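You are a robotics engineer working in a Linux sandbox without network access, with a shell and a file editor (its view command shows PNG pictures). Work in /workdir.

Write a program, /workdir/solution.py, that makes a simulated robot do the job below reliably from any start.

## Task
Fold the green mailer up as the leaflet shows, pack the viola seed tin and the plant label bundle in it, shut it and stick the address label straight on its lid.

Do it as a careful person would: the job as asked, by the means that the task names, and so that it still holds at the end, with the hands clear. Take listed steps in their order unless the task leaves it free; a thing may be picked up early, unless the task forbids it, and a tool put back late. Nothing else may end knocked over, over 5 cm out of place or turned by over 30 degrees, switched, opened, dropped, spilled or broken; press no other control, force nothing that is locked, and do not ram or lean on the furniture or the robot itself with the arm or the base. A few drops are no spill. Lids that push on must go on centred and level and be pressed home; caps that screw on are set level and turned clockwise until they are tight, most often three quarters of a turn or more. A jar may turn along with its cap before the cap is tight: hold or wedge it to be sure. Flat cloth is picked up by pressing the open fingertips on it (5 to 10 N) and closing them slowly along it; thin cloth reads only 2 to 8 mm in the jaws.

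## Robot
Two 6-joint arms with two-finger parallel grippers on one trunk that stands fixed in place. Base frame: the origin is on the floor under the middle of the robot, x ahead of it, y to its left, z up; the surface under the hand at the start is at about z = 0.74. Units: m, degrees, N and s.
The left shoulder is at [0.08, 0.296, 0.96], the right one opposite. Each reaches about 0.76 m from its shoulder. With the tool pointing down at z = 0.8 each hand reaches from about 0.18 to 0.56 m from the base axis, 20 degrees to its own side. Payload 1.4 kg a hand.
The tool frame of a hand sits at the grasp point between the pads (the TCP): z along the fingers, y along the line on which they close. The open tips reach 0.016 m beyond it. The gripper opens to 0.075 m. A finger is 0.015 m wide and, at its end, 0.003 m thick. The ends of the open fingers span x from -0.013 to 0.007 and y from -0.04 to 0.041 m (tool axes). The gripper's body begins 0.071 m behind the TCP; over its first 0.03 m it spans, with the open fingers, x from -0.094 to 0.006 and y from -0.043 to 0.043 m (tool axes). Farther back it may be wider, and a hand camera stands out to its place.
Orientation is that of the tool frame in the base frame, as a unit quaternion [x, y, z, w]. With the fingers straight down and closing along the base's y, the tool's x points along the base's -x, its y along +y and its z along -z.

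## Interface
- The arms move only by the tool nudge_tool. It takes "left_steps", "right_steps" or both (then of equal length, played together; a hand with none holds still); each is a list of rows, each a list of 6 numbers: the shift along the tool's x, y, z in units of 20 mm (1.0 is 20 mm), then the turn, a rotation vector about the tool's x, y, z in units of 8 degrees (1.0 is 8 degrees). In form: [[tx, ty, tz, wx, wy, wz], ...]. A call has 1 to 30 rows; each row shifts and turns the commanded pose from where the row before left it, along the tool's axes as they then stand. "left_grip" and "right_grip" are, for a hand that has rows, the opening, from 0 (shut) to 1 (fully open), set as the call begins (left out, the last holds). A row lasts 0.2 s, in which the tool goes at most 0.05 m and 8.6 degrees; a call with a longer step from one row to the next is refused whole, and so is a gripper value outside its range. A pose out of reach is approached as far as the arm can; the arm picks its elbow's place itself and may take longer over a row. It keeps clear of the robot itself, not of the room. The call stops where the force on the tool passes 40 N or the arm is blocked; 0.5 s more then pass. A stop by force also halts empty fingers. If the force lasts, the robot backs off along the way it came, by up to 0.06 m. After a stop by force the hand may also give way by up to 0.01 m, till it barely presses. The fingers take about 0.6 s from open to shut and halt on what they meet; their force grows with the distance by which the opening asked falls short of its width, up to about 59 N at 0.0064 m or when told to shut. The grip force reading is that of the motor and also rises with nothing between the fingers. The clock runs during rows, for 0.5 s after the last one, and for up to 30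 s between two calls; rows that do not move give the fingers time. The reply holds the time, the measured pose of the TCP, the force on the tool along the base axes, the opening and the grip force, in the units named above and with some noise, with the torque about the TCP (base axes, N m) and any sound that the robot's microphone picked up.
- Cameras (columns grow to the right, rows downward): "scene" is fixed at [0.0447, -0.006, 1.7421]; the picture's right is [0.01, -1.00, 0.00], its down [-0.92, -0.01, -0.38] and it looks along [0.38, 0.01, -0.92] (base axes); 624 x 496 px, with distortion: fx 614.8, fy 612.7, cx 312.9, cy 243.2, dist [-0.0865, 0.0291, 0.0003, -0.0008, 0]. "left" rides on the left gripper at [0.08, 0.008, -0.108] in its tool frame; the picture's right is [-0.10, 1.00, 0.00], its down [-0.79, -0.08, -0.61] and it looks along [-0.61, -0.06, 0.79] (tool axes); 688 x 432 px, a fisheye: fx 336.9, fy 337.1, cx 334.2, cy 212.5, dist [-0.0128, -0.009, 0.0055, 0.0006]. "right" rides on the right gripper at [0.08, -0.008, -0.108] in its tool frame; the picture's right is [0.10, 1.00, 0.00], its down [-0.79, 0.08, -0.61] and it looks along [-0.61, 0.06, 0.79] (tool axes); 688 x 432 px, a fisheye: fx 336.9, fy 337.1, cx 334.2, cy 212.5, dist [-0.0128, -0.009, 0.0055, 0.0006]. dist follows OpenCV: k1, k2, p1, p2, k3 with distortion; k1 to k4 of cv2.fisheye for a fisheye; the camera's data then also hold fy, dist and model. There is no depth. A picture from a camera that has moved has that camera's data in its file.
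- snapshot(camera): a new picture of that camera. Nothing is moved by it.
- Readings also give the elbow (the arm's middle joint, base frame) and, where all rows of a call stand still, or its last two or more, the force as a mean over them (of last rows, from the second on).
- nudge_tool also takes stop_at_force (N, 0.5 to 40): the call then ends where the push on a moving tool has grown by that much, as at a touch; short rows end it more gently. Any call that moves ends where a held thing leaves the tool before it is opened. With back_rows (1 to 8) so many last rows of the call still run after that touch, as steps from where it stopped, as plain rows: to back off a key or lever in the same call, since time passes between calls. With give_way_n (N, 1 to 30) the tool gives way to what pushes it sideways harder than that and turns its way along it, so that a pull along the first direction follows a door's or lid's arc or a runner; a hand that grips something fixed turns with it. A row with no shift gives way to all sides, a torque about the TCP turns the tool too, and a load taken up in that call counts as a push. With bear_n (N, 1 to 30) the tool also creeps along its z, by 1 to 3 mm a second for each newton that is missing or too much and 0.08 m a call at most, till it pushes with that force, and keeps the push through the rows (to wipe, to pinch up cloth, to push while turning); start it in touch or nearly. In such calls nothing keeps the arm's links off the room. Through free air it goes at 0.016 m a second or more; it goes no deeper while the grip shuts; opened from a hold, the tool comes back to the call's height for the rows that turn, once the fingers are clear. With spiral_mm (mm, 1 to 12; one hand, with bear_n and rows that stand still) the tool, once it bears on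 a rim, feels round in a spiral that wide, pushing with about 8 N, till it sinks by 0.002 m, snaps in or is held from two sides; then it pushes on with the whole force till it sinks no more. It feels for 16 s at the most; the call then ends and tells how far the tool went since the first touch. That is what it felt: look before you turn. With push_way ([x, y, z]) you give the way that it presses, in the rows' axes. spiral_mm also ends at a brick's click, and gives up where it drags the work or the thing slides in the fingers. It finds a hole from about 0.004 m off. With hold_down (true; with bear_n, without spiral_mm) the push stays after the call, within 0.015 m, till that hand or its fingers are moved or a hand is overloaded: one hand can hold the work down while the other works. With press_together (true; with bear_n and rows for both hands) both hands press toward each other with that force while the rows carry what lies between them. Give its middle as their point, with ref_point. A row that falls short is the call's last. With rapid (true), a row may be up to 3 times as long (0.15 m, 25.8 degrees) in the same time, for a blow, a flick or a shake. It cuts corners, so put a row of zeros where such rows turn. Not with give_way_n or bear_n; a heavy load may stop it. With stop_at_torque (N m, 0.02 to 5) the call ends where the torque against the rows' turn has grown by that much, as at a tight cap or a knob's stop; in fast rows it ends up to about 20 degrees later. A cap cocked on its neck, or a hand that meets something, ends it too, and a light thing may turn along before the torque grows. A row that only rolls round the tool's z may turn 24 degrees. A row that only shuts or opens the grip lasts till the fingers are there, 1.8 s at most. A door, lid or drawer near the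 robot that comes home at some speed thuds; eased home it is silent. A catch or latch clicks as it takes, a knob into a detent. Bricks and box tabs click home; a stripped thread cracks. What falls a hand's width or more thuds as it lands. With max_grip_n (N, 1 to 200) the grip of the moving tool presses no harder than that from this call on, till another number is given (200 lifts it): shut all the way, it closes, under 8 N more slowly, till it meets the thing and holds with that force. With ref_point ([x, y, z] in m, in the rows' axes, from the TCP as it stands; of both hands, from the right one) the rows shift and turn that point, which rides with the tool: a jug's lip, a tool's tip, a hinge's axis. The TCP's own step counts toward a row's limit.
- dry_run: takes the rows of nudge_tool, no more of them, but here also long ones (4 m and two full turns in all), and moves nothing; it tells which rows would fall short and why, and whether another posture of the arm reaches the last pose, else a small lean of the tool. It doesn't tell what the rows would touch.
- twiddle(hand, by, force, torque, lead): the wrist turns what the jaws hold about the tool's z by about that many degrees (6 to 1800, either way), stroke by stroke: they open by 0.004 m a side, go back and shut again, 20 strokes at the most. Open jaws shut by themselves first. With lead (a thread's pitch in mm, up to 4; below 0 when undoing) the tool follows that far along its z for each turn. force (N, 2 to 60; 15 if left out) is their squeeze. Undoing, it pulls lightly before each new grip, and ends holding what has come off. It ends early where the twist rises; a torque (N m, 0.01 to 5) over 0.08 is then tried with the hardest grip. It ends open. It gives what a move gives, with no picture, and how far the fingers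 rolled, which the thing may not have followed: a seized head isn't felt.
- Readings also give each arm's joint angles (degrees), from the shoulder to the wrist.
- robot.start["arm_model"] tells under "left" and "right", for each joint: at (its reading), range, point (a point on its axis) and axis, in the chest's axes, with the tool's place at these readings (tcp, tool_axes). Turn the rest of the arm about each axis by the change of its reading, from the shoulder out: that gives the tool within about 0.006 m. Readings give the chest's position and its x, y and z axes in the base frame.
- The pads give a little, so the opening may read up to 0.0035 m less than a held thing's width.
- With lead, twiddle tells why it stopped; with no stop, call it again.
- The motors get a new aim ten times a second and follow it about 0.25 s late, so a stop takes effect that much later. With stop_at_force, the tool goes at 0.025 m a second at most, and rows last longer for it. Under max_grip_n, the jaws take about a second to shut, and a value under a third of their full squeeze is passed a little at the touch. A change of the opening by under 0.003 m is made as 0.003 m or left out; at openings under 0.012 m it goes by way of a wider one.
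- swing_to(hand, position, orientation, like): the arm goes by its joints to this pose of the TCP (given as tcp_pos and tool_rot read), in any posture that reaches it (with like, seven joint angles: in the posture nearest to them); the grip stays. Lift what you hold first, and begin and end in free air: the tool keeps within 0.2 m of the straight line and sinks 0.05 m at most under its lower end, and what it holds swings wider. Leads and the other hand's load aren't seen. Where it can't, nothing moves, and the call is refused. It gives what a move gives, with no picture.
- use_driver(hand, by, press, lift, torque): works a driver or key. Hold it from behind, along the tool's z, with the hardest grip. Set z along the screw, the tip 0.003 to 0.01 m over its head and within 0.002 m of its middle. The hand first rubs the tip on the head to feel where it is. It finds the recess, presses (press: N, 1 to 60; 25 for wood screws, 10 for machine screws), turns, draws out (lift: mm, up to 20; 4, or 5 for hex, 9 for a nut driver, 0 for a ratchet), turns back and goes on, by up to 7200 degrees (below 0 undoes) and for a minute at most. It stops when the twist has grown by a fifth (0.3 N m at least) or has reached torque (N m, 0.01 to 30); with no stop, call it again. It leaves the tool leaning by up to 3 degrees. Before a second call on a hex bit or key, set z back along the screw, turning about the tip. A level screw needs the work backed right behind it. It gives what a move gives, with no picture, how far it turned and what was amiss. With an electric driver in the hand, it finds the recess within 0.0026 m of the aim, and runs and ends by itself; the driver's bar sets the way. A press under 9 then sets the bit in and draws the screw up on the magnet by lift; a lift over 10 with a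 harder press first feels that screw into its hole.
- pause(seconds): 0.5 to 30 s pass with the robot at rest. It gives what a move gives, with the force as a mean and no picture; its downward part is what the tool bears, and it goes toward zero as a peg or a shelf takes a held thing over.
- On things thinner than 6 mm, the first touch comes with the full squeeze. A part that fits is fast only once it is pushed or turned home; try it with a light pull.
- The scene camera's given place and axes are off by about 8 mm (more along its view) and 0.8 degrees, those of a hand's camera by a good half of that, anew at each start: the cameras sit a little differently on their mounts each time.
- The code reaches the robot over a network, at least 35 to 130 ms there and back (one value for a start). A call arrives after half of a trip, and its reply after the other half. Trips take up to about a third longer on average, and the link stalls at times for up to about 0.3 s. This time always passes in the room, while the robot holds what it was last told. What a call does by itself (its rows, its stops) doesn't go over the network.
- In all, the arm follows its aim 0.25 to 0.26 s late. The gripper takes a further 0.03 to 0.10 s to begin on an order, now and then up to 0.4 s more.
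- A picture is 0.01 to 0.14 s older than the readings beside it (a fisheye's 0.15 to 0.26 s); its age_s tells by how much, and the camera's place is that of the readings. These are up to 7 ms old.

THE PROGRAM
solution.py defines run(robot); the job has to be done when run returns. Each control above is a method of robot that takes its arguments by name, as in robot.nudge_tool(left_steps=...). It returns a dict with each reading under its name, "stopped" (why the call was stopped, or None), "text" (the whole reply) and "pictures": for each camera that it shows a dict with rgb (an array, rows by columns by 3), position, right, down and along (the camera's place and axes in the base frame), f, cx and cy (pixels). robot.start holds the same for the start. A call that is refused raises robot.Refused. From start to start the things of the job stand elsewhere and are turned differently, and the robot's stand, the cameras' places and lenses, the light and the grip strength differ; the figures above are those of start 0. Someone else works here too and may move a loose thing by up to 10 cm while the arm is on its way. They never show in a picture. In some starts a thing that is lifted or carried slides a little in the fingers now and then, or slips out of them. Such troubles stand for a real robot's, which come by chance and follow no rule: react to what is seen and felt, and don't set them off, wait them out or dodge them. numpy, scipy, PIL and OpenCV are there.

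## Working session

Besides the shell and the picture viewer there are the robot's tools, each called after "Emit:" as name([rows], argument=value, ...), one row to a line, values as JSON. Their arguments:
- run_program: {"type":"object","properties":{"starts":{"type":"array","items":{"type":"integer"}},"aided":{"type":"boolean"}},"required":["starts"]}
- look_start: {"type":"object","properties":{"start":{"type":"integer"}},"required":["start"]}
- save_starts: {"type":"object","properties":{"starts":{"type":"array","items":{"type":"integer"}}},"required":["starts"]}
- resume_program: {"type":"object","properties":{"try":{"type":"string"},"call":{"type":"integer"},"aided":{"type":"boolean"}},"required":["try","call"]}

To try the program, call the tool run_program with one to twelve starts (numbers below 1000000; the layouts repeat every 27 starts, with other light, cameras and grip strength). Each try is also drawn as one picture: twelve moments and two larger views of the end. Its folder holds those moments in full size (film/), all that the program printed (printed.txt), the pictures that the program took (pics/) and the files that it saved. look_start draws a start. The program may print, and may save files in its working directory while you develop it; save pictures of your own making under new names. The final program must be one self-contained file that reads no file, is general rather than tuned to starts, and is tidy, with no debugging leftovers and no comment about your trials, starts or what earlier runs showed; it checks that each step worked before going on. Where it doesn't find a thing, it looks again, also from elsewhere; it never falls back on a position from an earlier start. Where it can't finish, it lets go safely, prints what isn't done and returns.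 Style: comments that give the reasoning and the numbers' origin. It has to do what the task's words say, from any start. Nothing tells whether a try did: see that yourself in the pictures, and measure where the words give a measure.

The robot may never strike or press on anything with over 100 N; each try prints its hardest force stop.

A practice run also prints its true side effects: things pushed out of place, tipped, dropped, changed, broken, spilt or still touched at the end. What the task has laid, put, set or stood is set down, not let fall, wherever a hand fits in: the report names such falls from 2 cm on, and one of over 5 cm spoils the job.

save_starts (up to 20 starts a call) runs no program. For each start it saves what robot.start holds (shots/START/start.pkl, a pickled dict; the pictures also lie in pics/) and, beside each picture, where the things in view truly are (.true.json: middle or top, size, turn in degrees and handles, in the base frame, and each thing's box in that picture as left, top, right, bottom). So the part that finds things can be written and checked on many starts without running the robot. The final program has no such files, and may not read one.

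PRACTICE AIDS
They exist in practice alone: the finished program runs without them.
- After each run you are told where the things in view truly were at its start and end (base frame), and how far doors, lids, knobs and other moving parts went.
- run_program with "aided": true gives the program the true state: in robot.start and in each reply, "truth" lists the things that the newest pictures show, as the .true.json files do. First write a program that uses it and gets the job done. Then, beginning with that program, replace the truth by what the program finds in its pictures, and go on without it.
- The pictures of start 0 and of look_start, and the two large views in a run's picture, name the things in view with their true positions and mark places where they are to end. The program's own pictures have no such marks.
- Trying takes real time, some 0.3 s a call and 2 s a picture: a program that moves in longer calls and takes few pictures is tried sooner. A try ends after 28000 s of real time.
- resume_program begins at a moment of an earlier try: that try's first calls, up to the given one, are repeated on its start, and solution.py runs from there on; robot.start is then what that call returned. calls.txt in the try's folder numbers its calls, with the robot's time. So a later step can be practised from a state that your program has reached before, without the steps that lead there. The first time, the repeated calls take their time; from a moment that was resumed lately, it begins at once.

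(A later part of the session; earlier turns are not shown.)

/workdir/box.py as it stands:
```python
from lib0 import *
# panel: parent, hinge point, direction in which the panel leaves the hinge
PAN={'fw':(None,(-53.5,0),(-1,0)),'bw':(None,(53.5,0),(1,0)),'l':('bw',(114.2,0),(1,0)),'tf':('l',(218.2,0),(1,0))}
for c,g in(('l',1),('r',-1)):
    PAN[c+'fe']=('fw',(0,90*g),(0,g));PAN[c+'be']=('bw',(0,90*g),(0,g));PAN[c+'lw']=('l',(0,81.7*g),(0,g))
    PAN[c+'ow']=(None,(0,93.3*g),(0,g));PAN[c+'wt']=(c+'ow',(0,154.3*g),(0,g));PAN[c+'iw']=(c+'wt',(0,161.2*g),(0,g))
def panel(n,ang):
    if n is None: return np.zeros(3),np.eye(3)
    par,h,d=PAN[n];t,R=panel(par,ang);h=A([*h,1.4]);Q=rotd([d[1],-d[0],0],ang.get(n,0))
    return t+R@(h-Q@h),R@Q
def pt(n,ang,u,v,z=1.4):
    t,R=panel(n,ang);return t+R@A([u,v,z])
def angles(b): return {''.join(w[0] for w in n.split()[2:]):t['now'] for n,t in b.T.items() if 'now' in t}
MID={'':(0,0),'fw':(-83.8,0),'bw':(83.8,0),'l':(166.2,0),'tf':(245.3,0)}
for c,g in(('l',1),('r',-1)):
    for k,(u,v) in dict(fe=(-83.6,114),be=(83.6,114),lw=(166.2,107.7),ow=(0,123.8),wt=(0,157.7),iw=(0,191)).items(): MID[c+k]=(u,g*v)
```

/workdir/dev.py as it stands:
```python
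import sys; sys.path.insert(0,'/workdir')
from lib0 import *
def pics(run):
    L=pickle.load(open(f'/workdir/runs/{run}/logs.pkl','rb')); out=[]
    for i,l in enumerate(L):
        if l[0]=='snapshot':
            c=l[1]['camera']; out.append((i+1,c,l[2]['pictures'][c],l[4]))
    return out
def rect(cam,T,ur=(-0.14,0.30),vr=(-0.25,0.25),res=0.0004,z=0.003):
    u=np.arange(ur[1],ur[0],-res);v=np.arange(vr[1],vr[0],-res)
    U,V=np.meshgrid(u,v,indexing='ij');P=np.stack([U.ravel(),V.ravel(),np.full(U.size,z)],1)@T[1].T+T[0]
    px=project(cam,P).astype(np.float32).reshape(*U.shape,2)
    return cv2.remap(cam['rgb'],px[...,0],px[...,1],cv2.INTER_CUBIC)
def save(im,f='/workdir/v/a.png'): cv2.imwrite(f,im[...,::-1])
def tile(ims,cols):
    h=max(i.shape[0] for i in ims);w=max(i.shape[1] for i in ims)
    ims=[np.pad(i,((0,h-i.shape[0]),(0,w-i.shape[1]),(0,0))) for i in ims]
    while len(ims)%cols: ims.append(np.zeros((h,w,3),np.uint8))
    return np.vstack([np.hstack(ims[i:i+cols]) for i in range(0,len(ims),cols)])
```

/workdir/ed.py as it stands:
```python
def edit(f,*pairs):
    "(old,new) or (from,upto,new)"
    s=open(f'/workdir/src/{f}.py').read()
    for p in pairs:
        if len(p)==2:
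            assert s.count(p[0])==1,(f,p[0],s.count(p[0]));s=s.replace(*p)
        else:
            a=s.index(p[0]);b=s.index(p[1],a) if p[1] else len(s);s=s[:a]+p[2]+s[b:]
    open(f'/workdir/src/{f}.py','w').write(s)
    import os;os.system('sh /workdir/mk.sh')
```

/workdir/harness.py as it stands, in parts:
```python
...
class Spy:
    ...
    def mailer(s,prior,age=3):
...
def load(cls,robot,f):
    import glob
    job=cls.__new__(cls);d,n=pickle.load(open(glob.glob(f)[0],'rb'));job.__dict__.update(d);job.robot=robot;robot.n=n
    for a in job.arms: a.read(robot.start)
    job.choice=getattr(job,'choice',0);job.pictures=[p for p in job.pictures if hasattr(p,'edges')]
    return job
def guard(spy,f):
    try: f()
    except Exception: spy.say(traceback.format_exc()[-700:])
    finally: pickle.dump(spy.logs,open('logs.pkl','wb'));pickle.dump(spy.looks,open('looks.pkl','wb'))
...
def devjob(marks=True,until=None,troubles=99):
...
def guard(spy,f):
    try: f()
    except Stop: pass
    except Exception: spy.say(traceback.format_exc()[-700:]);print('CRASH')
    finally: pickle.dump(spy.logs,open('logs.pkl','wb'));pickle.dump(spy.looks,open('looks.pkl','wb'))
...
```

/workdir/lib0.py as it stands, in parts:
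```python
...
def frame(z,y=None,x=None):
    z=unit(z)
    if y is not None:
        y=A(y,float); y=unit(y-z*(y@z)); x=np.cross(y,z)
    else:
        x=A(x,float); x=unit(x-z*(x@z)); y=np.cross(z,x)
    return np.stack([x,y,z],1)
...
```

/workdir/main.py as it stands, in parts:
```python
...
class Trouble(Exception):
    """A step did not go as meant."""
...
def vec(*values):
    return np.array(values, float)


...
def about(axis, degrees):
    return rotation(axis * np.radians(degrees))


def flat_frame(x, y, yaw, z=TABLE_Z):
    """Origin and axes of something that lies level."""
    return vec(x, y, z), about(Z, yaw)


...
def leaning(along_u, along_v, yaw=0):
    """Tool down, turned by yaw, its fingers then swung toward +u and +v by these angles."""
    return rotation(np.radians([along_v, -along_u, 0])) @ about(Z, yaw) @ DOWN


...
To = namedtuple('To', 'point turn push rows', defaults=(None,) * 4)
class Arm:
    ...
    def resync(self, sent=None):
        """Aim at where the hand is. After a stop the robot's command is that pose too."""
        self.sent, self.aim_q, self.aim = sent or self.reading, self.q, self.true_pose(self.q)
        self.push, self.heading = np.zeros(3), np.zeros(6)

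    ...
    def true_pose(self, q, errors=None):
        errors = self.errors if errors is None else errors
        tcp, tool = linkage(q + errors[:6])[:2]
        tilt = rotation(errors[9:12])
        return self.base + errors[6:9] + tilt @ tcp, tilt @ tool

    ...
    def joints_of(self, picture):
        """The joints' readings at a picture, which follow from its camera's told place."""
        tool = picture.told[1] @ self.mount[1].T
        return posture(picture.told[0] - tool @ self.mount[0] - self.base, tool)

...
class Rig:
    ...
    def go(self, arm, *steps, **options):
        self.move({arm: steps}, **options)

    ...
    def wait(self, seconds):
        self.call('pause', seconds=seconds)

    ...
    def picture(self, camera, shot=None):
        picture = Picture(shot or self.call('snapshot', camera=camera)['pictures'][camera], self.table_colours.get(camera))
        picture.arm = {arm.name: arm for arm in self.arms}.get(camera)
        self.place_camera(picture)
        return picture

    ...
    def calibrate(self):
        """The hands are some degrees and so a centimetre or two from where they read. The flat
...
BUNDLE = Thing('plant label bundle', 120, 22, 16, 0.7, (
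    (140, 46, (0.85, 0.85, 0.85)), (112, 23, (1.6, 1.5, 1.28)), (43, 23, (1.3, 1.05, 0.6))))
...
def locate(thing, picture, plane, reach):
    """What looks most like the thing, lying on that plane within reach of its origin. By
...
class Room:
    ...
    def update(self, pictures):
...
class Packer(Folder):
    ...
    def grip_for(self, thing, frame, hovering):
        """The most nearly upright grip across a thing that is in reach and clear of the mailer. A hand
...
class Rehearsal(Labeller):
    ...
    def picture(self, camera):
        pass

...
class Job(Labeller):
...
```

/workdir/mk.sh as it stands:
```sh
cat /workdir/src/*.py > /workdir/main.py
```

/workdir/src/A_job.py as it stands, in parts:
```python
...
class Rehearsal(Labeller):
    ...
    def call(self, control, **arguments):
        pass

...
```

View /workdir/v/a.png

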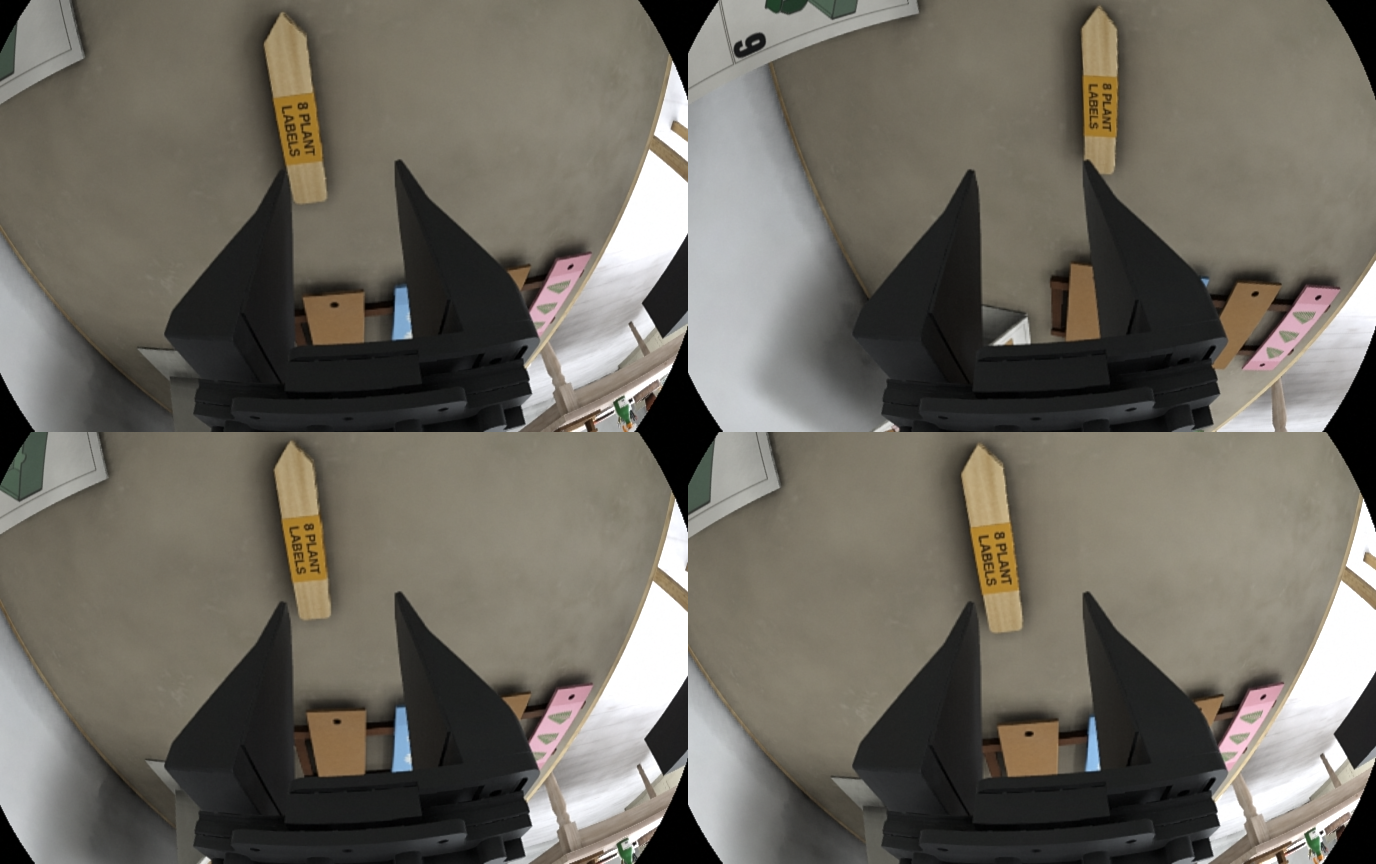

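```bash
cd /workdir; cat > /tmp/t2.py <<'E'
import sys; sys.path.insert(0,'/workdir')
import pickle,json,cv2,numpy as np
from main import *
np.set_printoptions(suppress=True,linewidth=200,precision=1)
d,n=pickle.load(open('/workdir/runs/133_start409/s9.ck','rb'))
j=Job.__new__(Job);j.__dict__.update(d)
print('errors',np.degrees(j.left.errors[:6]),j.left.errors[6:9],np.degrees(j.left.errors[9:12]),j.left.errors[12:15],np.degrees(j.left.errors[15:]))
print(j.room.places[BUNDLE][0])
for run,ns in (('134_start409',(451,454,457,460)),('133_start409',(433,436,439,442))):
  for n in ns:
    f=f'/workdir/runs/{run}/pics/{n}_left'
    s=json.load(open(f+'.json'));s['rgb']=cv2.imread(f+'.png')[...,::-1].copy()
    p=j.picture('left',s)
    q=j.left.joints_of(p)
    se=locate(BUNDLE,p,flat_frame(584,184,0),140)
    print(n,'told',p.told[0],'q',np.degrees(q),'eye',p.eye,'true tcp',j.left.true_pose(q)[0],'seen',se.frame[0],round(se.yaw,1),round(se.score,2))
E
python /tmp/t2.py
```

```text
errors [ 1.1  0.9  0.5  4.5 -0.3  2.7] [ 2.1  2.2 -3.8] [ 0.5 -1.   0.1] [-8.6 -3.9  7. ] [-0.  -0.2  0.3]
[566.9 204.1 740. ]
451 told [570.9 104.2 965.1] q [  -7.9   61.7   40.    73.6   -0.6 -101.8] eye [563.4 126.5 950.7] true tcp [564.2 197.6 849.5] seen [590.1 208.7 740. ] -87.7 0.84
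454 told [554.3 108.3 971.1] q [  -7.9   46.3   68.4   47.8    1.2 -101.9] eye [548.1 130.3 953.9] true tcp [571.2 201.8 855.7] seen [547.9 201.2 740. ] -87.7 0.77
457 told [554.4 104.9 963.9] q [  -8.1   54.9   52.9   67.3   -0.2 -102.1] eye [546.6 127.  949.4] true tcp [547.7 198.7 848.7] seen [568.8 203.  740. ] -88.0 0.89
460 told [579.  105.1 971.5] q [  -7.7   63.7   34.7   74.7   -0.4 -101.4] eye [571.9 127.5 956.7] true tcp [576.8 198.4 855.6] seen [602.1 211.1 740. ] -87.7 0.82
433 told [570.5 103.7 961.8] q [  -8.    61.9   40.2   73.6   -0.6 -101.9] eye [562.9 126.1 947.5] true tcp [562.9 197.2 846.4] seen [588.7 208.2 740. ] -87.7 0.86
436 told [552.1 272.1 961.7] q [-17.5  51.6  59.3  52.5   3.2  69.1] eye [547.4 278.5 951.1] true tcp [567.4 207.6 851.9] seen [568.8 203.5 740. ] -87.7 0.89
439 told [573.9 106.5 969.1] q [  -7.6   62.6   37.3   74.8   -0.7 -101.4] eye [566.5 128.8 954.6] true tcp [568.4 199.6 853.4] seen [591.6 209.3 740. ] -87.7 0.86
442 told [554.9 275.  957.5] q [-17.1  52.4  58.7  52.4   3.2  69.4] eye [550.1 281.5 946.9] true tcp [570.  210.7 847.5] seen [568.8 203.  740. ] -88.0 0.88
```

```bash
cd /workdir; cat > /tmp/t1.py <<'E'
import sys; sys.path.insert(0,'/workdir')
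from dev import *
d='/workdir/runs/134_start409/pics/'
import os
print([f for f in sorted(os.listdir(d)) if f.endswith('png') and 445<int(f[:3])<465])
ims=[cv2.resize(cv2.imread(d+f)[...,::-1][0:260,20:440],None,fx=2,fy=2,interpolation=cv2.INTER_CUBIC) for f in ['452_scene.png','455_scene.png','458_scene.png','461_scene.png']]
save(tile(ims,2))
E
python /tmp/t1.py
```

```text
['447_scene.png', '448_left.png', '449_right.png', '451_left.png', '452_scene.png', '454_left.png', '455_scene.png', '457_left.png', '458_scene.png', '460_left.png', '461_scene.png']
```

View /workdir/v/a.png

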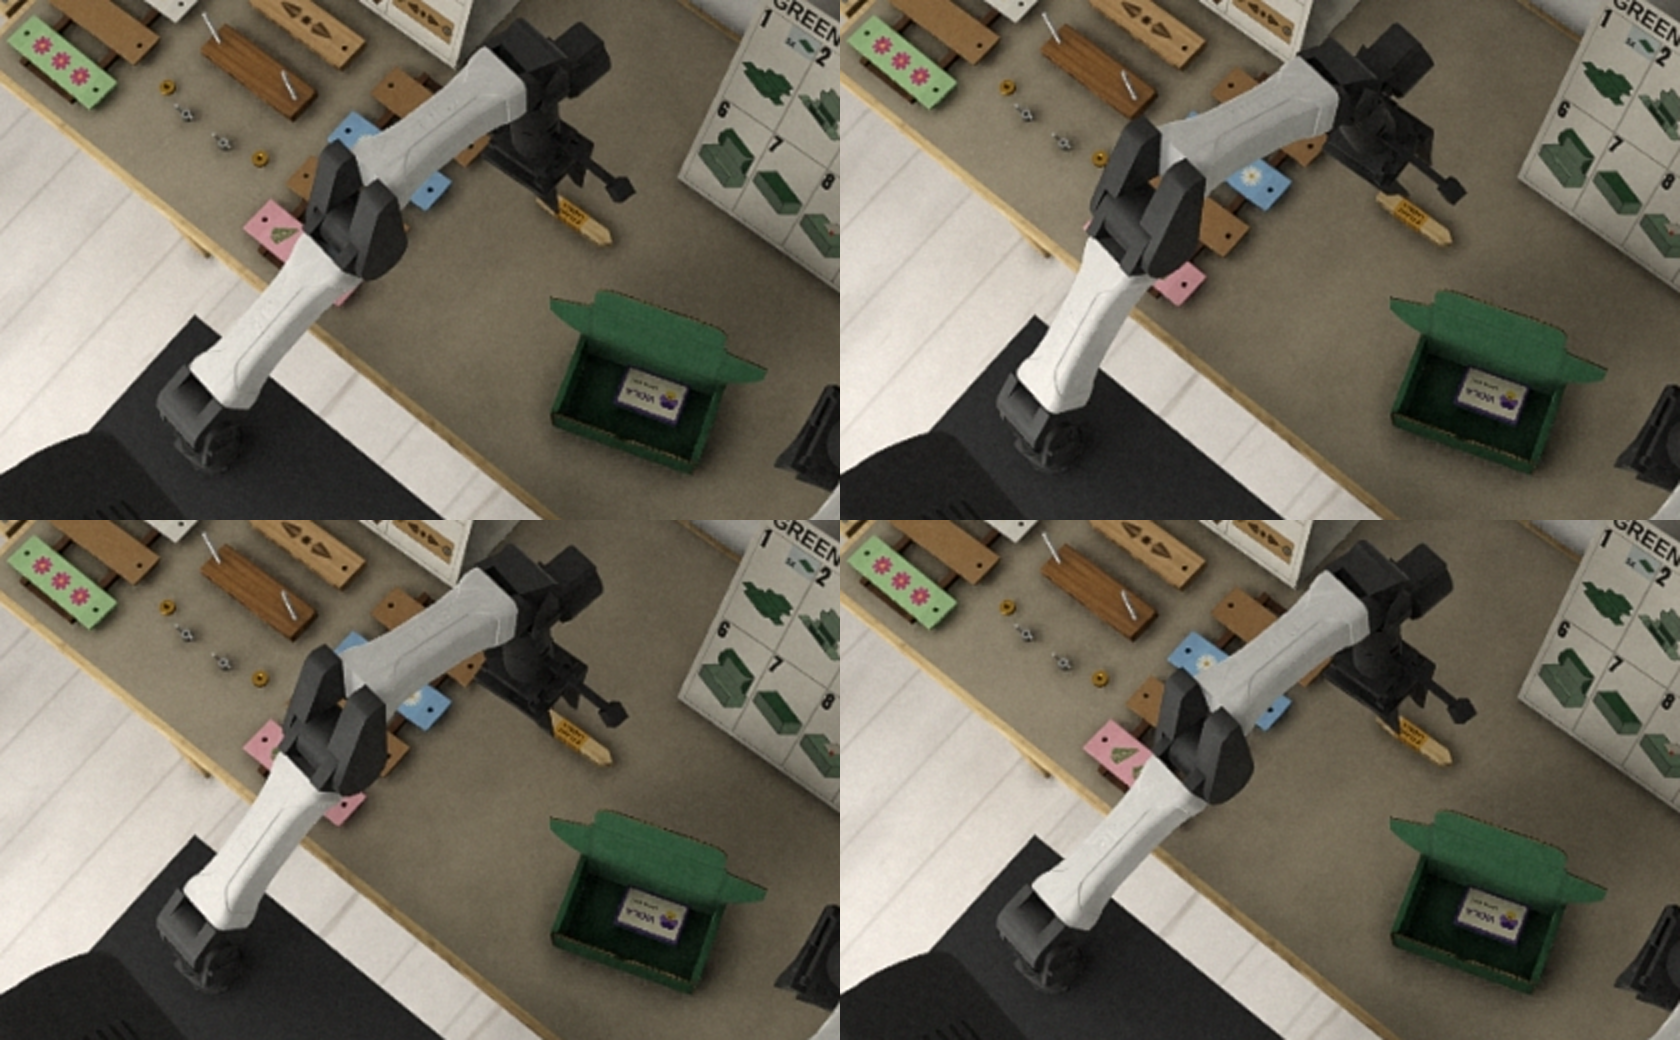

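```bash
cd /workdir; cat > solution.py <<'F'
import sys;sys.path.insert(0,'/workdir')
from harness import *
def run(robot):
    spy=Spy(robot);J=devjob(marks=False)
    def f():
        j=load(J,spy,'/workdir/runs/133_start409/s9.ck')
        arm=j.left;fr=flat_frame(567,204,-88)
        j.go(arm,To(vec(20,265,130)))
        def see(tag):
            p=j.picture('left');s=locate(BUNDLE,p,flat_frame(567,204,0),140)
            print(tag,np.degrees(arm.q).round(),s.frame[0][:2],round(s.yaw,1),round(s.score,2))
        for flip in (0,180):
          for roll,dy,dz in ((0,0,0),(12,0,0),(0,0,0),(0,-25,0),(0,25,0),(0,0,0),(-12,0,0),(24,0,0),(0,0,-40)):
            turn=about(Z,flip)@about(X,roll*(1 if flip else -1))@leaning(0,0)
            try: j.go(arm,To(vec(0,dy,7+dz)-90*turn[:,2],turn),frame=fr,gap=44,stride=35,still=1)
            except Trouble as t: print(t);continue
            see(f'flip {flip} roll {roll} {dy} {dz}');j.wait(1.5);see('      later')
    guard(spy,f)
F
```

```text
(no output)
```

Emit:
resume_program(try="133_start409", call=390, aided=true)

```text
start 409: the program ran to its end; ended at 824 s after 73 calls; force stops 0; side effects: sp bundle is still touched; picture: runs/135_start409/film.png
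truly, at the start (base frame, m): green mailer middle [0.444, -0.137, 0.741], turned -96.0 degrees; viola seed tin middle [0.356, 0.216, 0.748], turned -117.0 degrees; green mailer inside top [0.448, -0.138, 0.743], turned -96.0 degrees; plant label bundle middle [0.564, 0.184, 0.748], turned 107.0 degrees; address label middle [0.381, -0.437, 0.815], turned -118.0 degrees; green mailer right front ear middle [0.35, -0.241, 0.741], turned to -0.0 degrees (shut 90.0, open 0.0); green mailer right outer wall middle [0.431, -0.261, 0.741], turned to -0.0 degrees (shut 90.0, open 0.0); green mailer front wall middle [0.361, -0.128, 0.741], turned to 0.0 degrees (shut 90.0, open 0.0); green mailer right wall top middle [0.427, -0.294, 0.741], turned to 0.0 degrees (shut 90.0, open 0.0); green mailer right inner wall middle [0.424, -0.327, 0.741], turned to 0.0 degrees (shut 90.0, open 0.0); green mailer left front ear middle [0.375, -0.016, 0.741], turned to -0.0 degrees (shut 90.0, open 0.0); green mailer right back ear middle [0.514, -0.259, 0.741], turned to 0.0 degrees (shut 90.0, open 0.0); label feeder middle [0.417, -0.456, 0.777], turned -118.0 degrees; green mailer back wall middle [0.528, -0.147, 0.741], turned to -0.0 degrees (shut 90.0, open 0.0); green mailer left inner wall middle [0.465, 0.053, 0.741], turned to 0.0 degrees (shut 90.0, open 0.0); green mailer left wall top middle [0.462, 0.02, 0.741], turned to 0.0 degrees (shut 90.0, open 0.0)
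truly, at the end (base frame, m): green mailer middle [0.465, -0.036, 0.741], turned -93.0 degrees; viola seed tin middle [0.488, -0.049, 0.751], turned 86.0 degrees; green mailer inside top [0.469, -0.036, 0.743], turned -93.0 degrees; plant label bundle middle [0.576, 0.186, 0.748], turned 92.0 degrees; address label middle [0.381, -0.437, 0.815], turned -118.0 degrees; green mailer right lid wing middle [0.515, -0.143, 0.855], turned to -4.6 degrees (shut 90.0, open 0.0); green mailer right wall top middle [0.46, -0.126, 0.803], turned to 83.7 degrees (shut 90.0, open 0.0); green mailer right outer wall middle [0.46, -0.129, 0.772], turned to 89.6 degrees (shut 90.0, open 0.0); green mailer left lid wing middle [0.525, 0.065, 0.855], turned to 1.3 degrees (shut 90.0, open 0.0); green mailer left back ear middle [0.501, 0.052, 0.771], turned to 89.5 degrees (shut 90.0, open 0.0); green mailer left outer wall middle [0.471, 0.057, 0.772], turned to 89.6 degrees (shut 90.0, open 0.0); green mailer left wall top middle [0.471, 0.054, 0.803], turned to 80.9 degrees (shut 90.0, open 0.0); green mailer left inner wall middle [0.47, 0.05, 0.774], turned to 98.3 degrees (shut 90.0, open 0.0); green mailer lid middle [0.519, -0.039, 0.854], turned to -0.0 degrees (shut 90.0, open 0.0); green mailer tuck flap middle [0.52, -0.039, 0.933], turned to 0.1 degrees (shut 90.0, open 0.0); green mailer front wall middle [0.412, -0.033, 0.772], turned to 89.3 degrees (shut 90.0, open 0.0)
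truly, parts that move: green mailer right front ear turns from 90 (shut) to 0 (open) degrees: -0 at the start, -0 to 89.5 on the way, 89.5 at the end; green mailer right outer wall turns from 90 (shut) to 0 (open) degrees: -0 at the start, -0 to 89.6 on the way, 89.6 at the end; green mailer front wall turns from 90 (shut) to 0 (open) degrees: 0 at the start, 0 to 89.3 on the way, 89.3 at the end; green mailer right wall top turns from 90 (shut) to 0 (open) degrees: 0 at the start, 0 to 83.7 on the way, 83.7 at the end; green mailer right inner wall turns from 90 (shut) to 0 (open) degrees: 0 at the start, 0 to 95.6 on the way, 95.6 at the end; green mailer left front ear turns from 90 (shut) to 0 (open) degrees: -0 at the start, -0 to -0 on the way, -0 at the end; green mailer right back ear turns from 90 (shut) to 0 (open) degrees: 0 at the start, 0 to 89.5 on the way, 89.5 at the end; green mailer back wall turns from 90 (shut) to 0 (open) degrees: -0 at the start, -0 to -0 on the way, -0 at the end
 [-15.  71.  31.  64.  -3.  73.] [581.6 201. ] -87.1 0.76
flip 0 roll 0 0 0 [-16.  69.  34.  67.  -1.  70.] [576.2 199.8] -88.0 0.87
      later [-16.  69.  35.  67.  -1.  70.] [576.7 199.3] -88.0 0.88
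flip 0 roll 0 -25 0 [-17.  60.  49.  61.  -1.  69.] [560.4 207.8] -88.0 0.83
      later [-17.  60.  50.  61.  -1.  69.] [570.1 201.1] -88.0 0.87
flip 0 roll 0 25 0 [-15.  68.  34.  61.  -1.  71.] [601.6 186.7] -86.3 0.75
      later [-15.  70.  32.  63.  -1.  71.] [579.5 202.9] -87.4 0.72
flip 0 roll 0 0 0 [-16.  69.  34.  67.  -1.  70.] [575.7 199.8] -88.0 0.87
      later [-16.  69.  34.  67.  -1.  70.] [576.7 198.8] -88.0 0.88
flip 0 roll -12 0 0 [-18.  48.  73.  37.   3.  68.] [552.7 211.5] -87.7 0.78
      later [-18.  48.  74.  37.   3.  67.] [567.6 202.5] -88.0 0.87
flip 0 roll 24 0 0 [-14.  69.  34.  59.  -5.  75.] [594.  191.4] -86.3 0.63
      later [-14.  69.  34.  59.  -5.  75.] [577.5 203.2] -88.6 0.7
flip 0 roll 0 0 -40 [-16.  76.  30.  67.  -1.  69.] [591.6 188.3] -88.6 0.67
      later [-16.  76.  33.  67.  -1.  70.] [575.6 199.8] -89.2 0.7
flip 180 roll 0 0 0 [  -7.   62.   46.   63.   -1. -102.] [562.4 205.8] -87.7 0.75
      later [  -7.   62.   46.   63.   -1. -102.] [565.9 207.5] -87.4 0.84
flip 180 roll 12 0 0 [  -6.   69.   33.   67.   -4. -103.] [586.7 213.7] -87.4 0.79
      later [  -6.   69.   33.   67.   -4. -103.] [572.5 204.2] -87.2 0.64
flip 180 roll 0 0 0 [  -7.   63.   46.   63.   -2. -102.] [547.7 198.8] -88.6 0.63
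      later [  -7.   63.   46.   63.   -2. -102.] [565.9 205.5] -87.7 0.85
flip 180 roll 0 -25 0 [  -8.   54.   62.   55.   -1. -102.] [561.9 204.9] -86.9 0.88
      later [  -8.   54.   62.   55.   -1. -102.] [562.9 205.3] -86.9 0.88
flip 180 roll 0 25 0 [  -7.   68.   35.   65.   -2. -102.] [585.3 212.4] -88.6 0.73
      later [  -7.   68.   35.   65.   -2. -102.] [570.5 204.1] -85.4 0.64
flip 180 roll 0 0 0 [  -7.   63.   45.   64.   -1. -102.] [555.1 200.6] -88.3 0.69
      later [  -7.   63.   45.   63.   -1. -102.] [565.9 205.5] -87.7 0.84
flip 180 roll -12 0 0 [  -9.   44.   83.   33.    1. -103.] [561.9 205.8] -87.1 0.88
      later [  -9.   44.   83.   33.    1. -103.] [561.9 205.9] -86.9 0.87
flip 180 roll 24 0 0 [  -5.   69.   34.   62.   -6. -105.] [592.1 200.9] -88.6 0.49
      later [  -5.   71.   34.   64.   -6. -105.] [572.  201.7] -85.1 0.58
flip 180 roll 0 0 -40 [  -8.   67.   47.   58.   -2. -102.] [553.1 189. ] 89.4 0.44
      later [  -8.   67.   48.   57.   -2. -102.] [566. 205.] -88.3 0.65
```

```bash
cd /workdir; cat runs/135_start409/log.txt | cut -c1-200 | head -30; head -8 runs/135_start409/printed.txt; sed -n 200,260p src/3_arm.py; cat > /tmp/t1.py <<'E'
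import pickle,numpy as np
np.set_printoptions(suppress=True,linewidth=200,precision=1)
L=pickle.load(open('/workdir/runs/135_start409/logs.pkl','rb'))
for name,k,r,n in L[:30]:
    if name!='snapshot' or 1:
        print(n,name,len(k.get('left_steps',[])),r.get('clock'),np.array(r.get('left_tcp_pos',[0]))*1000,r.get('left_joint angles'),r.get('left_force'))
E
python /tmp/t1.py
```

```text
  ! 394 stopped (left hand): the arm was blocked; the commanded pose is now the measured one
flip 0 roll 0 0 0 [-16.  69.  24.  71.  -1.  70.] [627.2 170.6] -88.3 0.64
      later [-16.  71.  32.  67.  -1.  70.] [579.3 196.9] -88.0 0.87
flip 0 roll 12 0 0 [-15.  71.  30.  65.  -3.  73.] [581.1 202. ] -87.1 0.76
      later [-15.  71.  31.  64.  -3.  73.] [581.6 201. ] -87.1 0.76
flip 0 roll 0 0 0 [-16.  69.  34.  67.  -1.  70.] [576.2 199.8] -88.0 0.87
      later [-16.  69.  35.  67.  -1.  70.] [576.7 199.3] -88.0 0.88
flip 0 roll 0 -25 0 [-17.  60.  49.  61.  -1.  69.] [560.4 207.8] -88.0 0.83
      later [-17.  60.  50.  61.  -1.  69.] [570.1 201.1] -88.0 0.87

    def plan(self, steps, frame, tip, stride):
        """One command a row. The tip goes straight; the attitude goes the way of the joints."""
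        tip, commands = self.mirror @ tip, []
        for step in steps:
            start, q0, push0 = self.aim[0] + self.aim[1] @ tip, self.aim_q, self.push
            end, tool, push = self.goal(step, frame, tip)
            q1 = self.solve(end, tool, tip, push)
            rows = step.rows or int(np.ceil(max(norm(end - start) / stride, np.degrees(abs(q1 - q0).max()) / 8,
                                                norm(rotvec_of(tool @ self.aim[1].T)) / np.radians(6.5),
                                                norm(push - push0) / 5, 1) - 1e-6))
            for t in np.arange(1, rows + 1) / rows:
                force = push0 + t * (push - push0)
                q = q1 if t == 1 else self.solve(start + t * (end - start), self.true_pose(q0 + t * (q1 - q0))[1], tip, force)
                commands.append(self.command(q, force, tip))
            self.aim, self.push = (end - tool @ tip, tool), push
        return commands

    def local(self, pose, frame, tip):
        axes = frame[1] @ self.mirror
        return (pose[0] + pose[1] @ self.mirror @ tip - frame[0]) @ axes, axes.T @ pose[1] @ self.mirror


391 nudge_tool 5 740.0 [499.8 234.3 886.7] [-1.0, 38.0, 0.0, 78.0, 50.4, 64.1, 0.4] [-2.7, -0.5, 0.3]
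392 nudge_tool 15 743.6 [614.8 177.9 869.9] [16.4, 68.8, 0.0, 23.7, 71.2, 89.5, -70.0] [-5.0, 1.9, -1.4]
393 snapshot 0 None [0] None None
394 pause 0 746.1 [597.7 183.1 805.3] [16.4, 71.4, 0.0, 32.3, 66.5, 89.5, -69.9] [4.2, -1.1, -1.1]
395 snapshot 0 None [0] None None
396 nudge_tool 3 747.6 [616.8 184.9 816.3] [14.9, 71.2, 0.0, 30.4, 64.5, 86.7, -72.7] [3.1, -1.2, 0.6]
397 snapshot 0 None [0] None None
398 pause 0 750.0 [616.6 185.1 816.2] [14.9, 71.2, 0.0, 30.4, 64.5, 86.7, -72.7] [2.8, -1.4, 0.0]
399 snapshot 0 None [0] None None
400 nudge_tool 3 751.5 [593.4 183.8 814.5] [16.4, 69.5, 0.0, 33.8, 67.1, 89.3, -69.7] [4.4, -0.7, -0.9]
401 snapshot 0 None [0] None None
402 pause 0 753.9 [591.9 184.1 813.5] [16.4, 69.4, 0.0, 34.2, 67.2, 89.3, -69.7] [3.4, -1.5, 0.3]
403 snapshot 0 None [0] None None
404 nudge_tool 4 755.6 [574.9 183.9 830.1] [16.9, 59.8, 0.0, 49.2, 60.8, 89.3, -68.8] [0.3, 0.7, 0.4]
405 snapshot 0 None [0] None None
406 pause 0 757.9 [571.1 184.1 826.8] [17.0, 59.7, 0.0, 50.0, 60.8, 89.2, -68.8] [2.7, -1.0, 0.1]
407 snapshot 0 None [0] None None
408 nudge_tool 4 759.6 [623.8 185.8 836.1] [15.4, 68.0, 0.0, 33.2, 61.7, 89.4, -71.0] [-6.6, 1.9, 0.5]
409 snapshot 0 None [0] None None
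410 pause 0 761.9 [620.9 186.8 826.3] [15.4, 69.6, 0.0, 31.9, 62.8, 89.4, -71.0] [-4.2, 0.9, -0.3]
411 snapshot 0 None [0] None None
412 nudge_tool 2 763.1 [592.6 186.3 818.3] [16.2, 69.0, 0.0, 33.9, 67.6, 89.2, -69.8] [5.7, -1.0, -0.2]
413 snapshot 0 None [0] None None
414 pause 0 765.4 [591.3 186.8 816.5] [16.2, 69.0, 0.0, 34.3, 67.6, 89.2, -69.8] [4.6, -1.8, -0.5]
415 snapshot 0 None [0] None None
416 nudge_tool 8 767.8 [579.8 180.1 832.4] [18.3, 48.5, 0.0, 72.7, 37.0, 92.9, -67.6] [5.2, -0.9, 0.7]
417 snapshot 0 None [0] None None
418 pause 0 770.1 [577.9 180.9 834.5] [18.4, 47.7, 0.0, 73.7, 36.6, 93.3, -67.4] [1.6, 0.1, -0.5]
419 snapshot 0 None [0] None None
420 nudge_tool 8 772.6 [634.6 187.5 825. ] [13.7, 68.7, 0.0, 34.2, 58.6, 84.6, -75.4] [-5.6, 1.7, 0.4]
```

```bash
cd /workdir; sed -n 200,280p src/4_rig.py; grep -n "def ready" -A22 src/*.py | cut -d- -f3- ; grep -n "def look" -A25 src/5_watch.py; grep -n "def side_views" -A16 src/*.py; cat > /tmp/t1.py <<'E'
import pickle,glob
n=0
for f in sorted(glob.glob('/workdir/runs/1[23]*/logs.pkl')):
    for name,k,r,i in pickle.load(open(f,'rb')):
        if name=='pause':
            n+=1
            if r['stopped']: print(f,i,k,r['stopped'][:80])
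print(n)
E
python /tmp/t1.py
```

```text
        while candidates and len(chosen) < count:
            q, slopes = candidates.pop(np.argmax([np.linalg.slogdet(known + s.T @ s)[1] for _, s in candidates]))
            known += slopes.T @ slopes
            chosen.append(q)
        route = [arm.q]
        while chosen:
            route.append(chosen.pop(np.argmin([abs(q - route[-1]).max() for q in chosen])))
        return route[1:]

    def sight(self, picture, doubt):
        """The camera's place in the blank's frame as this picture tells it, and its weights; or None."""
        self.place_camera(picture)
        reaches = [r for r in (40, 30, 20, 14, 10, 7, 5, 3, 2, 2) if r <= 8 * doubt]
        fit = fit_mailer(self.mailer, [picture], (1e-3,) * 3, {}, (4 * doubt, doubt), reaches, True)
        eye, axes = picture.eye + fit.cameras[0, :3], rotation(np.radians(fit.cameras[0, 3:])) @ picture.axes
        match = match_edges(self.mailer, picture, eye, axes)
        fits = (abs(match.gap) < 2 * edge_noise(match, picture))[match.firm]
        if fits.sum() < 120 or fits.mean() < 0.7:
            return None
        # A hand rests about 0.6 mm and 0.15 degrees off any calibration.
        spread = np.linalg.inv(fit.weight[3:, 3:]) + np.diag(np.repeat([0.6, 0.15], 3) ** 2) * (picture.arm is not None)
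        origin, turn = self.mailer.frame
        return picture, (eye - origin) @ turn, turn.T @ axes, np.linalg.cholesky(np.linalg.inv(spread)).T

    def adjust(self, sights):
        """The errors of both arms and of the scene camera, and the blank's pose, that fit all sights."""
        doubt = np.r_[Arm.DOUBT, Arm.DOUBT, np.repeat([10, 0.012], 3), 100, 100, 20]
        slots = {self.left: slice(0, 18), self.right: slice(18, 36), None: slice(36, 42)}
        centre = np.r_[np.zeros(42), self.mailer.pose]
        unknowns = np.r_[self.left.errors, self.right.errors, self.scene_error, self.mailer.pose]

        def miss(sight, values):
            picture, eye, axes, weights = sight
            origin, turn = flat_frame(*values[42:])
            expected = self.camera_of(picture, values[slots[picture.arm]])
            return weights @ np.r_[expected[0] - origin - turn @ eye, np.degrees(rotvec_of(expected[1] @ (turn @ axes).T))]

        for round_ in range(3):
            weight, pull = np.eye(45), (unknowns - centre) / doubt
            for sight in sights:
                now, slope = miss(sight, unknowns), np.zeros((6, 45))
                for k in np.r_[slots[sight[0].arm], 42:45]:
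                    slope[:, k] = 1000 * (miss(sight, unknowns + np.eye(45)[k] * doubt / 1000) - now)
                trust = 1 / (1 + now @ now / 30) if round_ else 1
                weight += trust * slope.T @ slope
                pull += trust * slope.T @ now
            unknowns -= doubt * np.linalg.solve(weight, pull)
        self.left.errors, self.right.errors, self.scene_error = (unknowns[s] for s in slots.values())
        self.mailer = Mailer(unknowns[42:])
        return np.array([norm(miss(sight, unknowns)) for sight in sights])

    def calibrate(self):
        """The hands are some degrees and so a centimetre or two from where they read. The flat
        blank is a target of known shape: each hand looks at it from many postures."""
        for arm in self.arms:
            self.settle(arm)
        for _ in range(3):
            pictures = [self.find_blank()]
            self.table_colours['scene'] = pictures[0].table_colour
            self.park(*self.arms)
            pictures.append(self.picture('scene'))
            sights = list(filter(None, [self.sight(p, 5) for p in pictures]))
            for arm in self.arms:
                lens = Picture(self.robot.start['pictures'][arm.name], np.ones(3))
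                for i, q in enumerate(self.calibration_postures(arm, lens)):
                    # By the joints' readings, so that the path does not change as the calibration grows.
                    arm.aim = arm.true_pose(arm.aim_q)
                    tcp, tool = arm.true_pose(q)
                    self.go(arm, To(arm.mirror @ tcp, arm.mirror @ tool @ arm.mirror), frame=flat_frame(0, 0, 0, 0),
                            tip=0 * TIP, stride=45, gap=OPEN, still=1)
                    pictures.append(self.picture(arm.name))
                    sights += filter(None, [self.sight(pictures[-1], 5)])
                    if i in (0, 3):
                        self.adjust(sights)
                    if i % 4 == 1:  # the arm now hides another part of the table
                        pictures.append(self.picture('scene'))
                self.table_colours[arm.name] = np.median([p.table_colour for p in pictures if p.arm is arm], 0)
                arm.aim = arm.true_pose(arm.aim_q)
                self.park(arm)
                pictures.append(self.picture('scene'))
                self.adjust(sights)
src/7_fold.py:37:    def ready(self, *arms):
        self.stand_by(arms, READY)

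    def side_views(self, *arms):
        """Pictures from above the side walls; the hands end ready."""
        self.ready(*arms)
        self.stand_by(arms, OVERLOOK)
        pictures = [self.picture(arm.name) for arm in arms]
        self.ready(*arms)
        return pictures

    def pin(self, arm, u, v, turn, force, gap=41, via=()):
        """Press the card on the table with both fingertips; one alone would let it swivel."""
        if arm.push.any():
            self.unpin(arm)
        self.go(arm, *via, To(vec(u, v, 28), turn), gap=gap, stride=30)
        self.go(arm, To(vec(u, v, 11)), To(vec(u, v, 3), rows=3), To(push=-force * Z, rows=5))
        self.look()
        self.check(norm(self.at(arm)[:2] - (u, v)) < 20, 'the mailer was not under the hand')

    def unpin(self, arm, *then):
        self.go(arm, To(push=0), To(self.aimed_at(arm) + 24 * Z), *then)

71:    def look(self, *more, unsure=False):
72-        """Refit the mailer to new pictures. An arm that pushes bends unread, so its camera is left out."""
73-        cameras = ['scene'] + [arm.name for arm in self.arms if not arm.push.any()]
74-        self.pictures = [*map(self.picture, cameras), *more]
75-        self.mailer, self.expected = self.track(self.pictures, self.expected, unsure), {}
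76-
77-    def confirm(self, arm, *more, **least):
78-        """Look, and make sure that these creases are folded at least so far."""
79-        self.look(*more)
80-        for name, angle in least.items():
81-            self.check(self.angles(arm)[name] >= angle, f'the crease {arm.own(name)} is at {self.angles(arm)[name]:.0f} degrees')
82-
83-    def track(self, pictures, expected, unsure):
84-        mailer = refit(self.mailer, pictures, expected, self.locked, unsure)
85-        if explained(mailer, pictures) < 0.7:  # it may have been moved: up to 10 cm, and turned
86-            poses = self.mailer.pose + grid(*[np.arange(-132, 133, 12)] * 2, np.arange(-36, 37, 6))
87-            moved = Mailer(search_pose(self.mailer.with_angles(**expected), pictures, poses)[0].pose, self.mailer.angles)
88-            mailer = min(mailer, refit(moved, pictures, expected, self.locked), key=lambda m: misfit(m, pictures, 4))
89-        return mailer
90-
91-
src/7_fold.py:40:    def side_views(self, *arms):
src/7_fold.py-41-        """Pictures from above the side walls; the hands end ready."""
src/7_fold.py-42-        self.ready(*arms)
src/7_fold.py-43-        self.stand_by(arms, OVERLOOK)
src/7_fold.py-44-        pictures = [self.picture(arm.name) for arm in arms]
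src/7_fold.py-45-        self.ready(*arms)
src/7_fold.py-46-        return pictures
src/7_fold.py-47-
src/7_fold.py-48-    def pin(self, arm, u, v, turn, force, gap=41, via=()):
src/7_fold.py-49-        """Press the card on the table with both fingertips; one alone would let it swivel."""
src/7_fold.py-50-        if arm.push.any():
src/7_fold.py-51-            self.unpin(arm)
src/7_fold.py-52-        self.go(arm, *via, To(vec(u, v, 28), turn), gap=gap, stride=30)
src/7_fold.py-53-        self.go(arm, To(vec(u, v, 11)), To(vec(u, v, 3), rows=3), To(push=-force * Z, rows=5))
src/7_fold.py-54-        self.look()
src/7_fold.py-55-        self.check(norm(self.at(arm)[:2] - (u, v)) < 20, 'the mailer was not under the hand')
src/7_fold.py-56-
/workdir/runs/135_start409/logs.pkl 394 {'seconds': 1.5} stopped (left hand): the arm was blocked; the commanded pose is now the measured
330
```

```bash
cd /workdir; grep -n "def stand_by" -A12 src/7_fold.py; python - <<'E'
from ed import edit
edit('8_pack',
('''    def grip_for(self, thing, frame, hovering):
        """The most nearly upright grip across a thing that is in reach and clear of the mailer. A hand
        that hovers over it had better not turn round: from the other side its camera errs the other way."""
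''','''    def grip_for(self, thing, frame):
        """The most nearly upright grip across a thing that is in reach and clear of the mailer."""
'''),
('''            cost += 30 * (hovering and frame[1] @ turn[:, 0] @ arm.aim[1][:, 0] < 0)
''','''            cost += 1.5 * max(0, 50 - np.degrees(q[2]))  # a nearly straight arm swings
'''),
("self.grip_for(thing, frame, hovering=bool(grips)))","self.grip_for(thing, frame))"),
("To(above, turn), gap=gap, stride=35, still=1)","To(above, turn), gap=gap, stride=35, still=AT_REST)"))
edit('9_label',("self.go(arm, To(above, turn), frame=frame, gap=34, stride=35, still=1)","self.go(arm, To(above, turn), frame=frame, gap=34, stride=35, still=AT_REST)"))
edit('6_survey',("gap=OPEN, stride=35, still=1)","gap=OPEN, stride=35,\n                    still=AT_REST)"))
edit('4_rig',
('''
class Rig:
''','''
AT_REST = 6  # still rows before a hand's picture: far out, the arm swings for a second after a quick move


class Rig:
'''),
('''        self.call('pause', seconds=seconds)
''','''        if self.call('pause', seconds=seconds)['stopped']:
            for arm in self.arms:
                arm.resync()
            raise Trouble('a hand was stopped while it waited')
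'''),
("tip=0 * TIP, stride=45, gap=OPEN, still=1)","tip=0 * TIP, stride=45, gap=OPEN, still=AT_REST)"))
E
sed -n 280,300p src/4_rig.py; grep -n "def call" -B2 -A4 src/A_job.py
```

```text
27:    def stand_by(self, arms, place):
28-        """Near the chest, or when much turned, the mailer's own frame would be a poor guide."""
29-        x, y, yaw = self.mailer.pose
30-        frame = flat_frame(max(x, 350), y, np.clip(yaw, -15, 15))
31-        self.move({arm: [place._replace(push=0)] for arm in arms}, frame=frame, stride=35)
32-        for arm in arms:
33-            if norm(self.at(arm, frame=frame) - place.point) > 6:  # the count of the command has gone astray
34-                self.settle(arm)
35-                self.go(arm, place, frame=frame)
36-
37-    def ready(self, *arms):
38-        self.stand_by(arms, READY)
39-
                    if i % 4 == 1:  # the arm now hides another part of the table
                        pictures.append(self.picture('scene'))
                self.table_colours[arm.name] = np.median([p.table_colour for p in pictures if p.arm is arm], 0)
                arm.aim = arm.true_pose(arm.aim_q)
                self.park(arm)
                pictures.append(self.picture('scene'))
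                self.adjust(sights)
            sights = list(filter(None, [self.sight(p, 1) for p in pictures]))
            misses = self.adjust(sights)
            for arm in self.arms:
                arm.aim = arm.true_pose(arm.aim_q)
            for picture in pictures:
                self.place_camera(picture)
            # Sights that disagree mean that the blank was moved meanwhile.
            agreeing = [sight[0].arm for sight, miss in zip(sights, misses) if miss < 7]
            if min(map(agreeing.count, self.arms)) >= 8 and agreeing.count(None) >= 3:
                return pictures
        raise Trouble('the arms could not be calibrated on the blank')


71-        pass
72-
73:    def call(self, control, **arguments):
74-        pass
75-
76-    def check(self, ok, complaint):
77-        pass
```

```bash
cd /workdir; python - <<'E'
from ed import edit
edit('A_job',('''    def call(self, control, **arguments):
        pass
''','''    def call(self, control, **arguments):
        return {'stopped': None}
'''))
E
cat > solution.py <<'F'
import sys;sys.path.insert(0,'/workdir')
from harness import *
import main
def run(robot):
    spy=Spy(robot);J=devjob(marks=False)
    class K(J):
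        def adjust(s,sights):
            s.m=super().adjust(sights);s.sg=sights;return s.m
    def f():
        j=K(spy)
        for rest in (1,6):
            main.AT_REST=rest
            j.calibrate()
            for a in j.arms:
                m=np.array([x for x,s in zip(j.m,j.sg) if s[0].arm is a])
                print(rest,a.name,len(m),'rms %.1f'%np.sqrt((m**2).mean()),'max %.1f'%m.max(),np.degrees(a.errors[:6]),a.errors[6:9],a.errors[12:15])
            print(j.mailer.pose)
    guard(spy,f)
F
```

```text
(no output)
```

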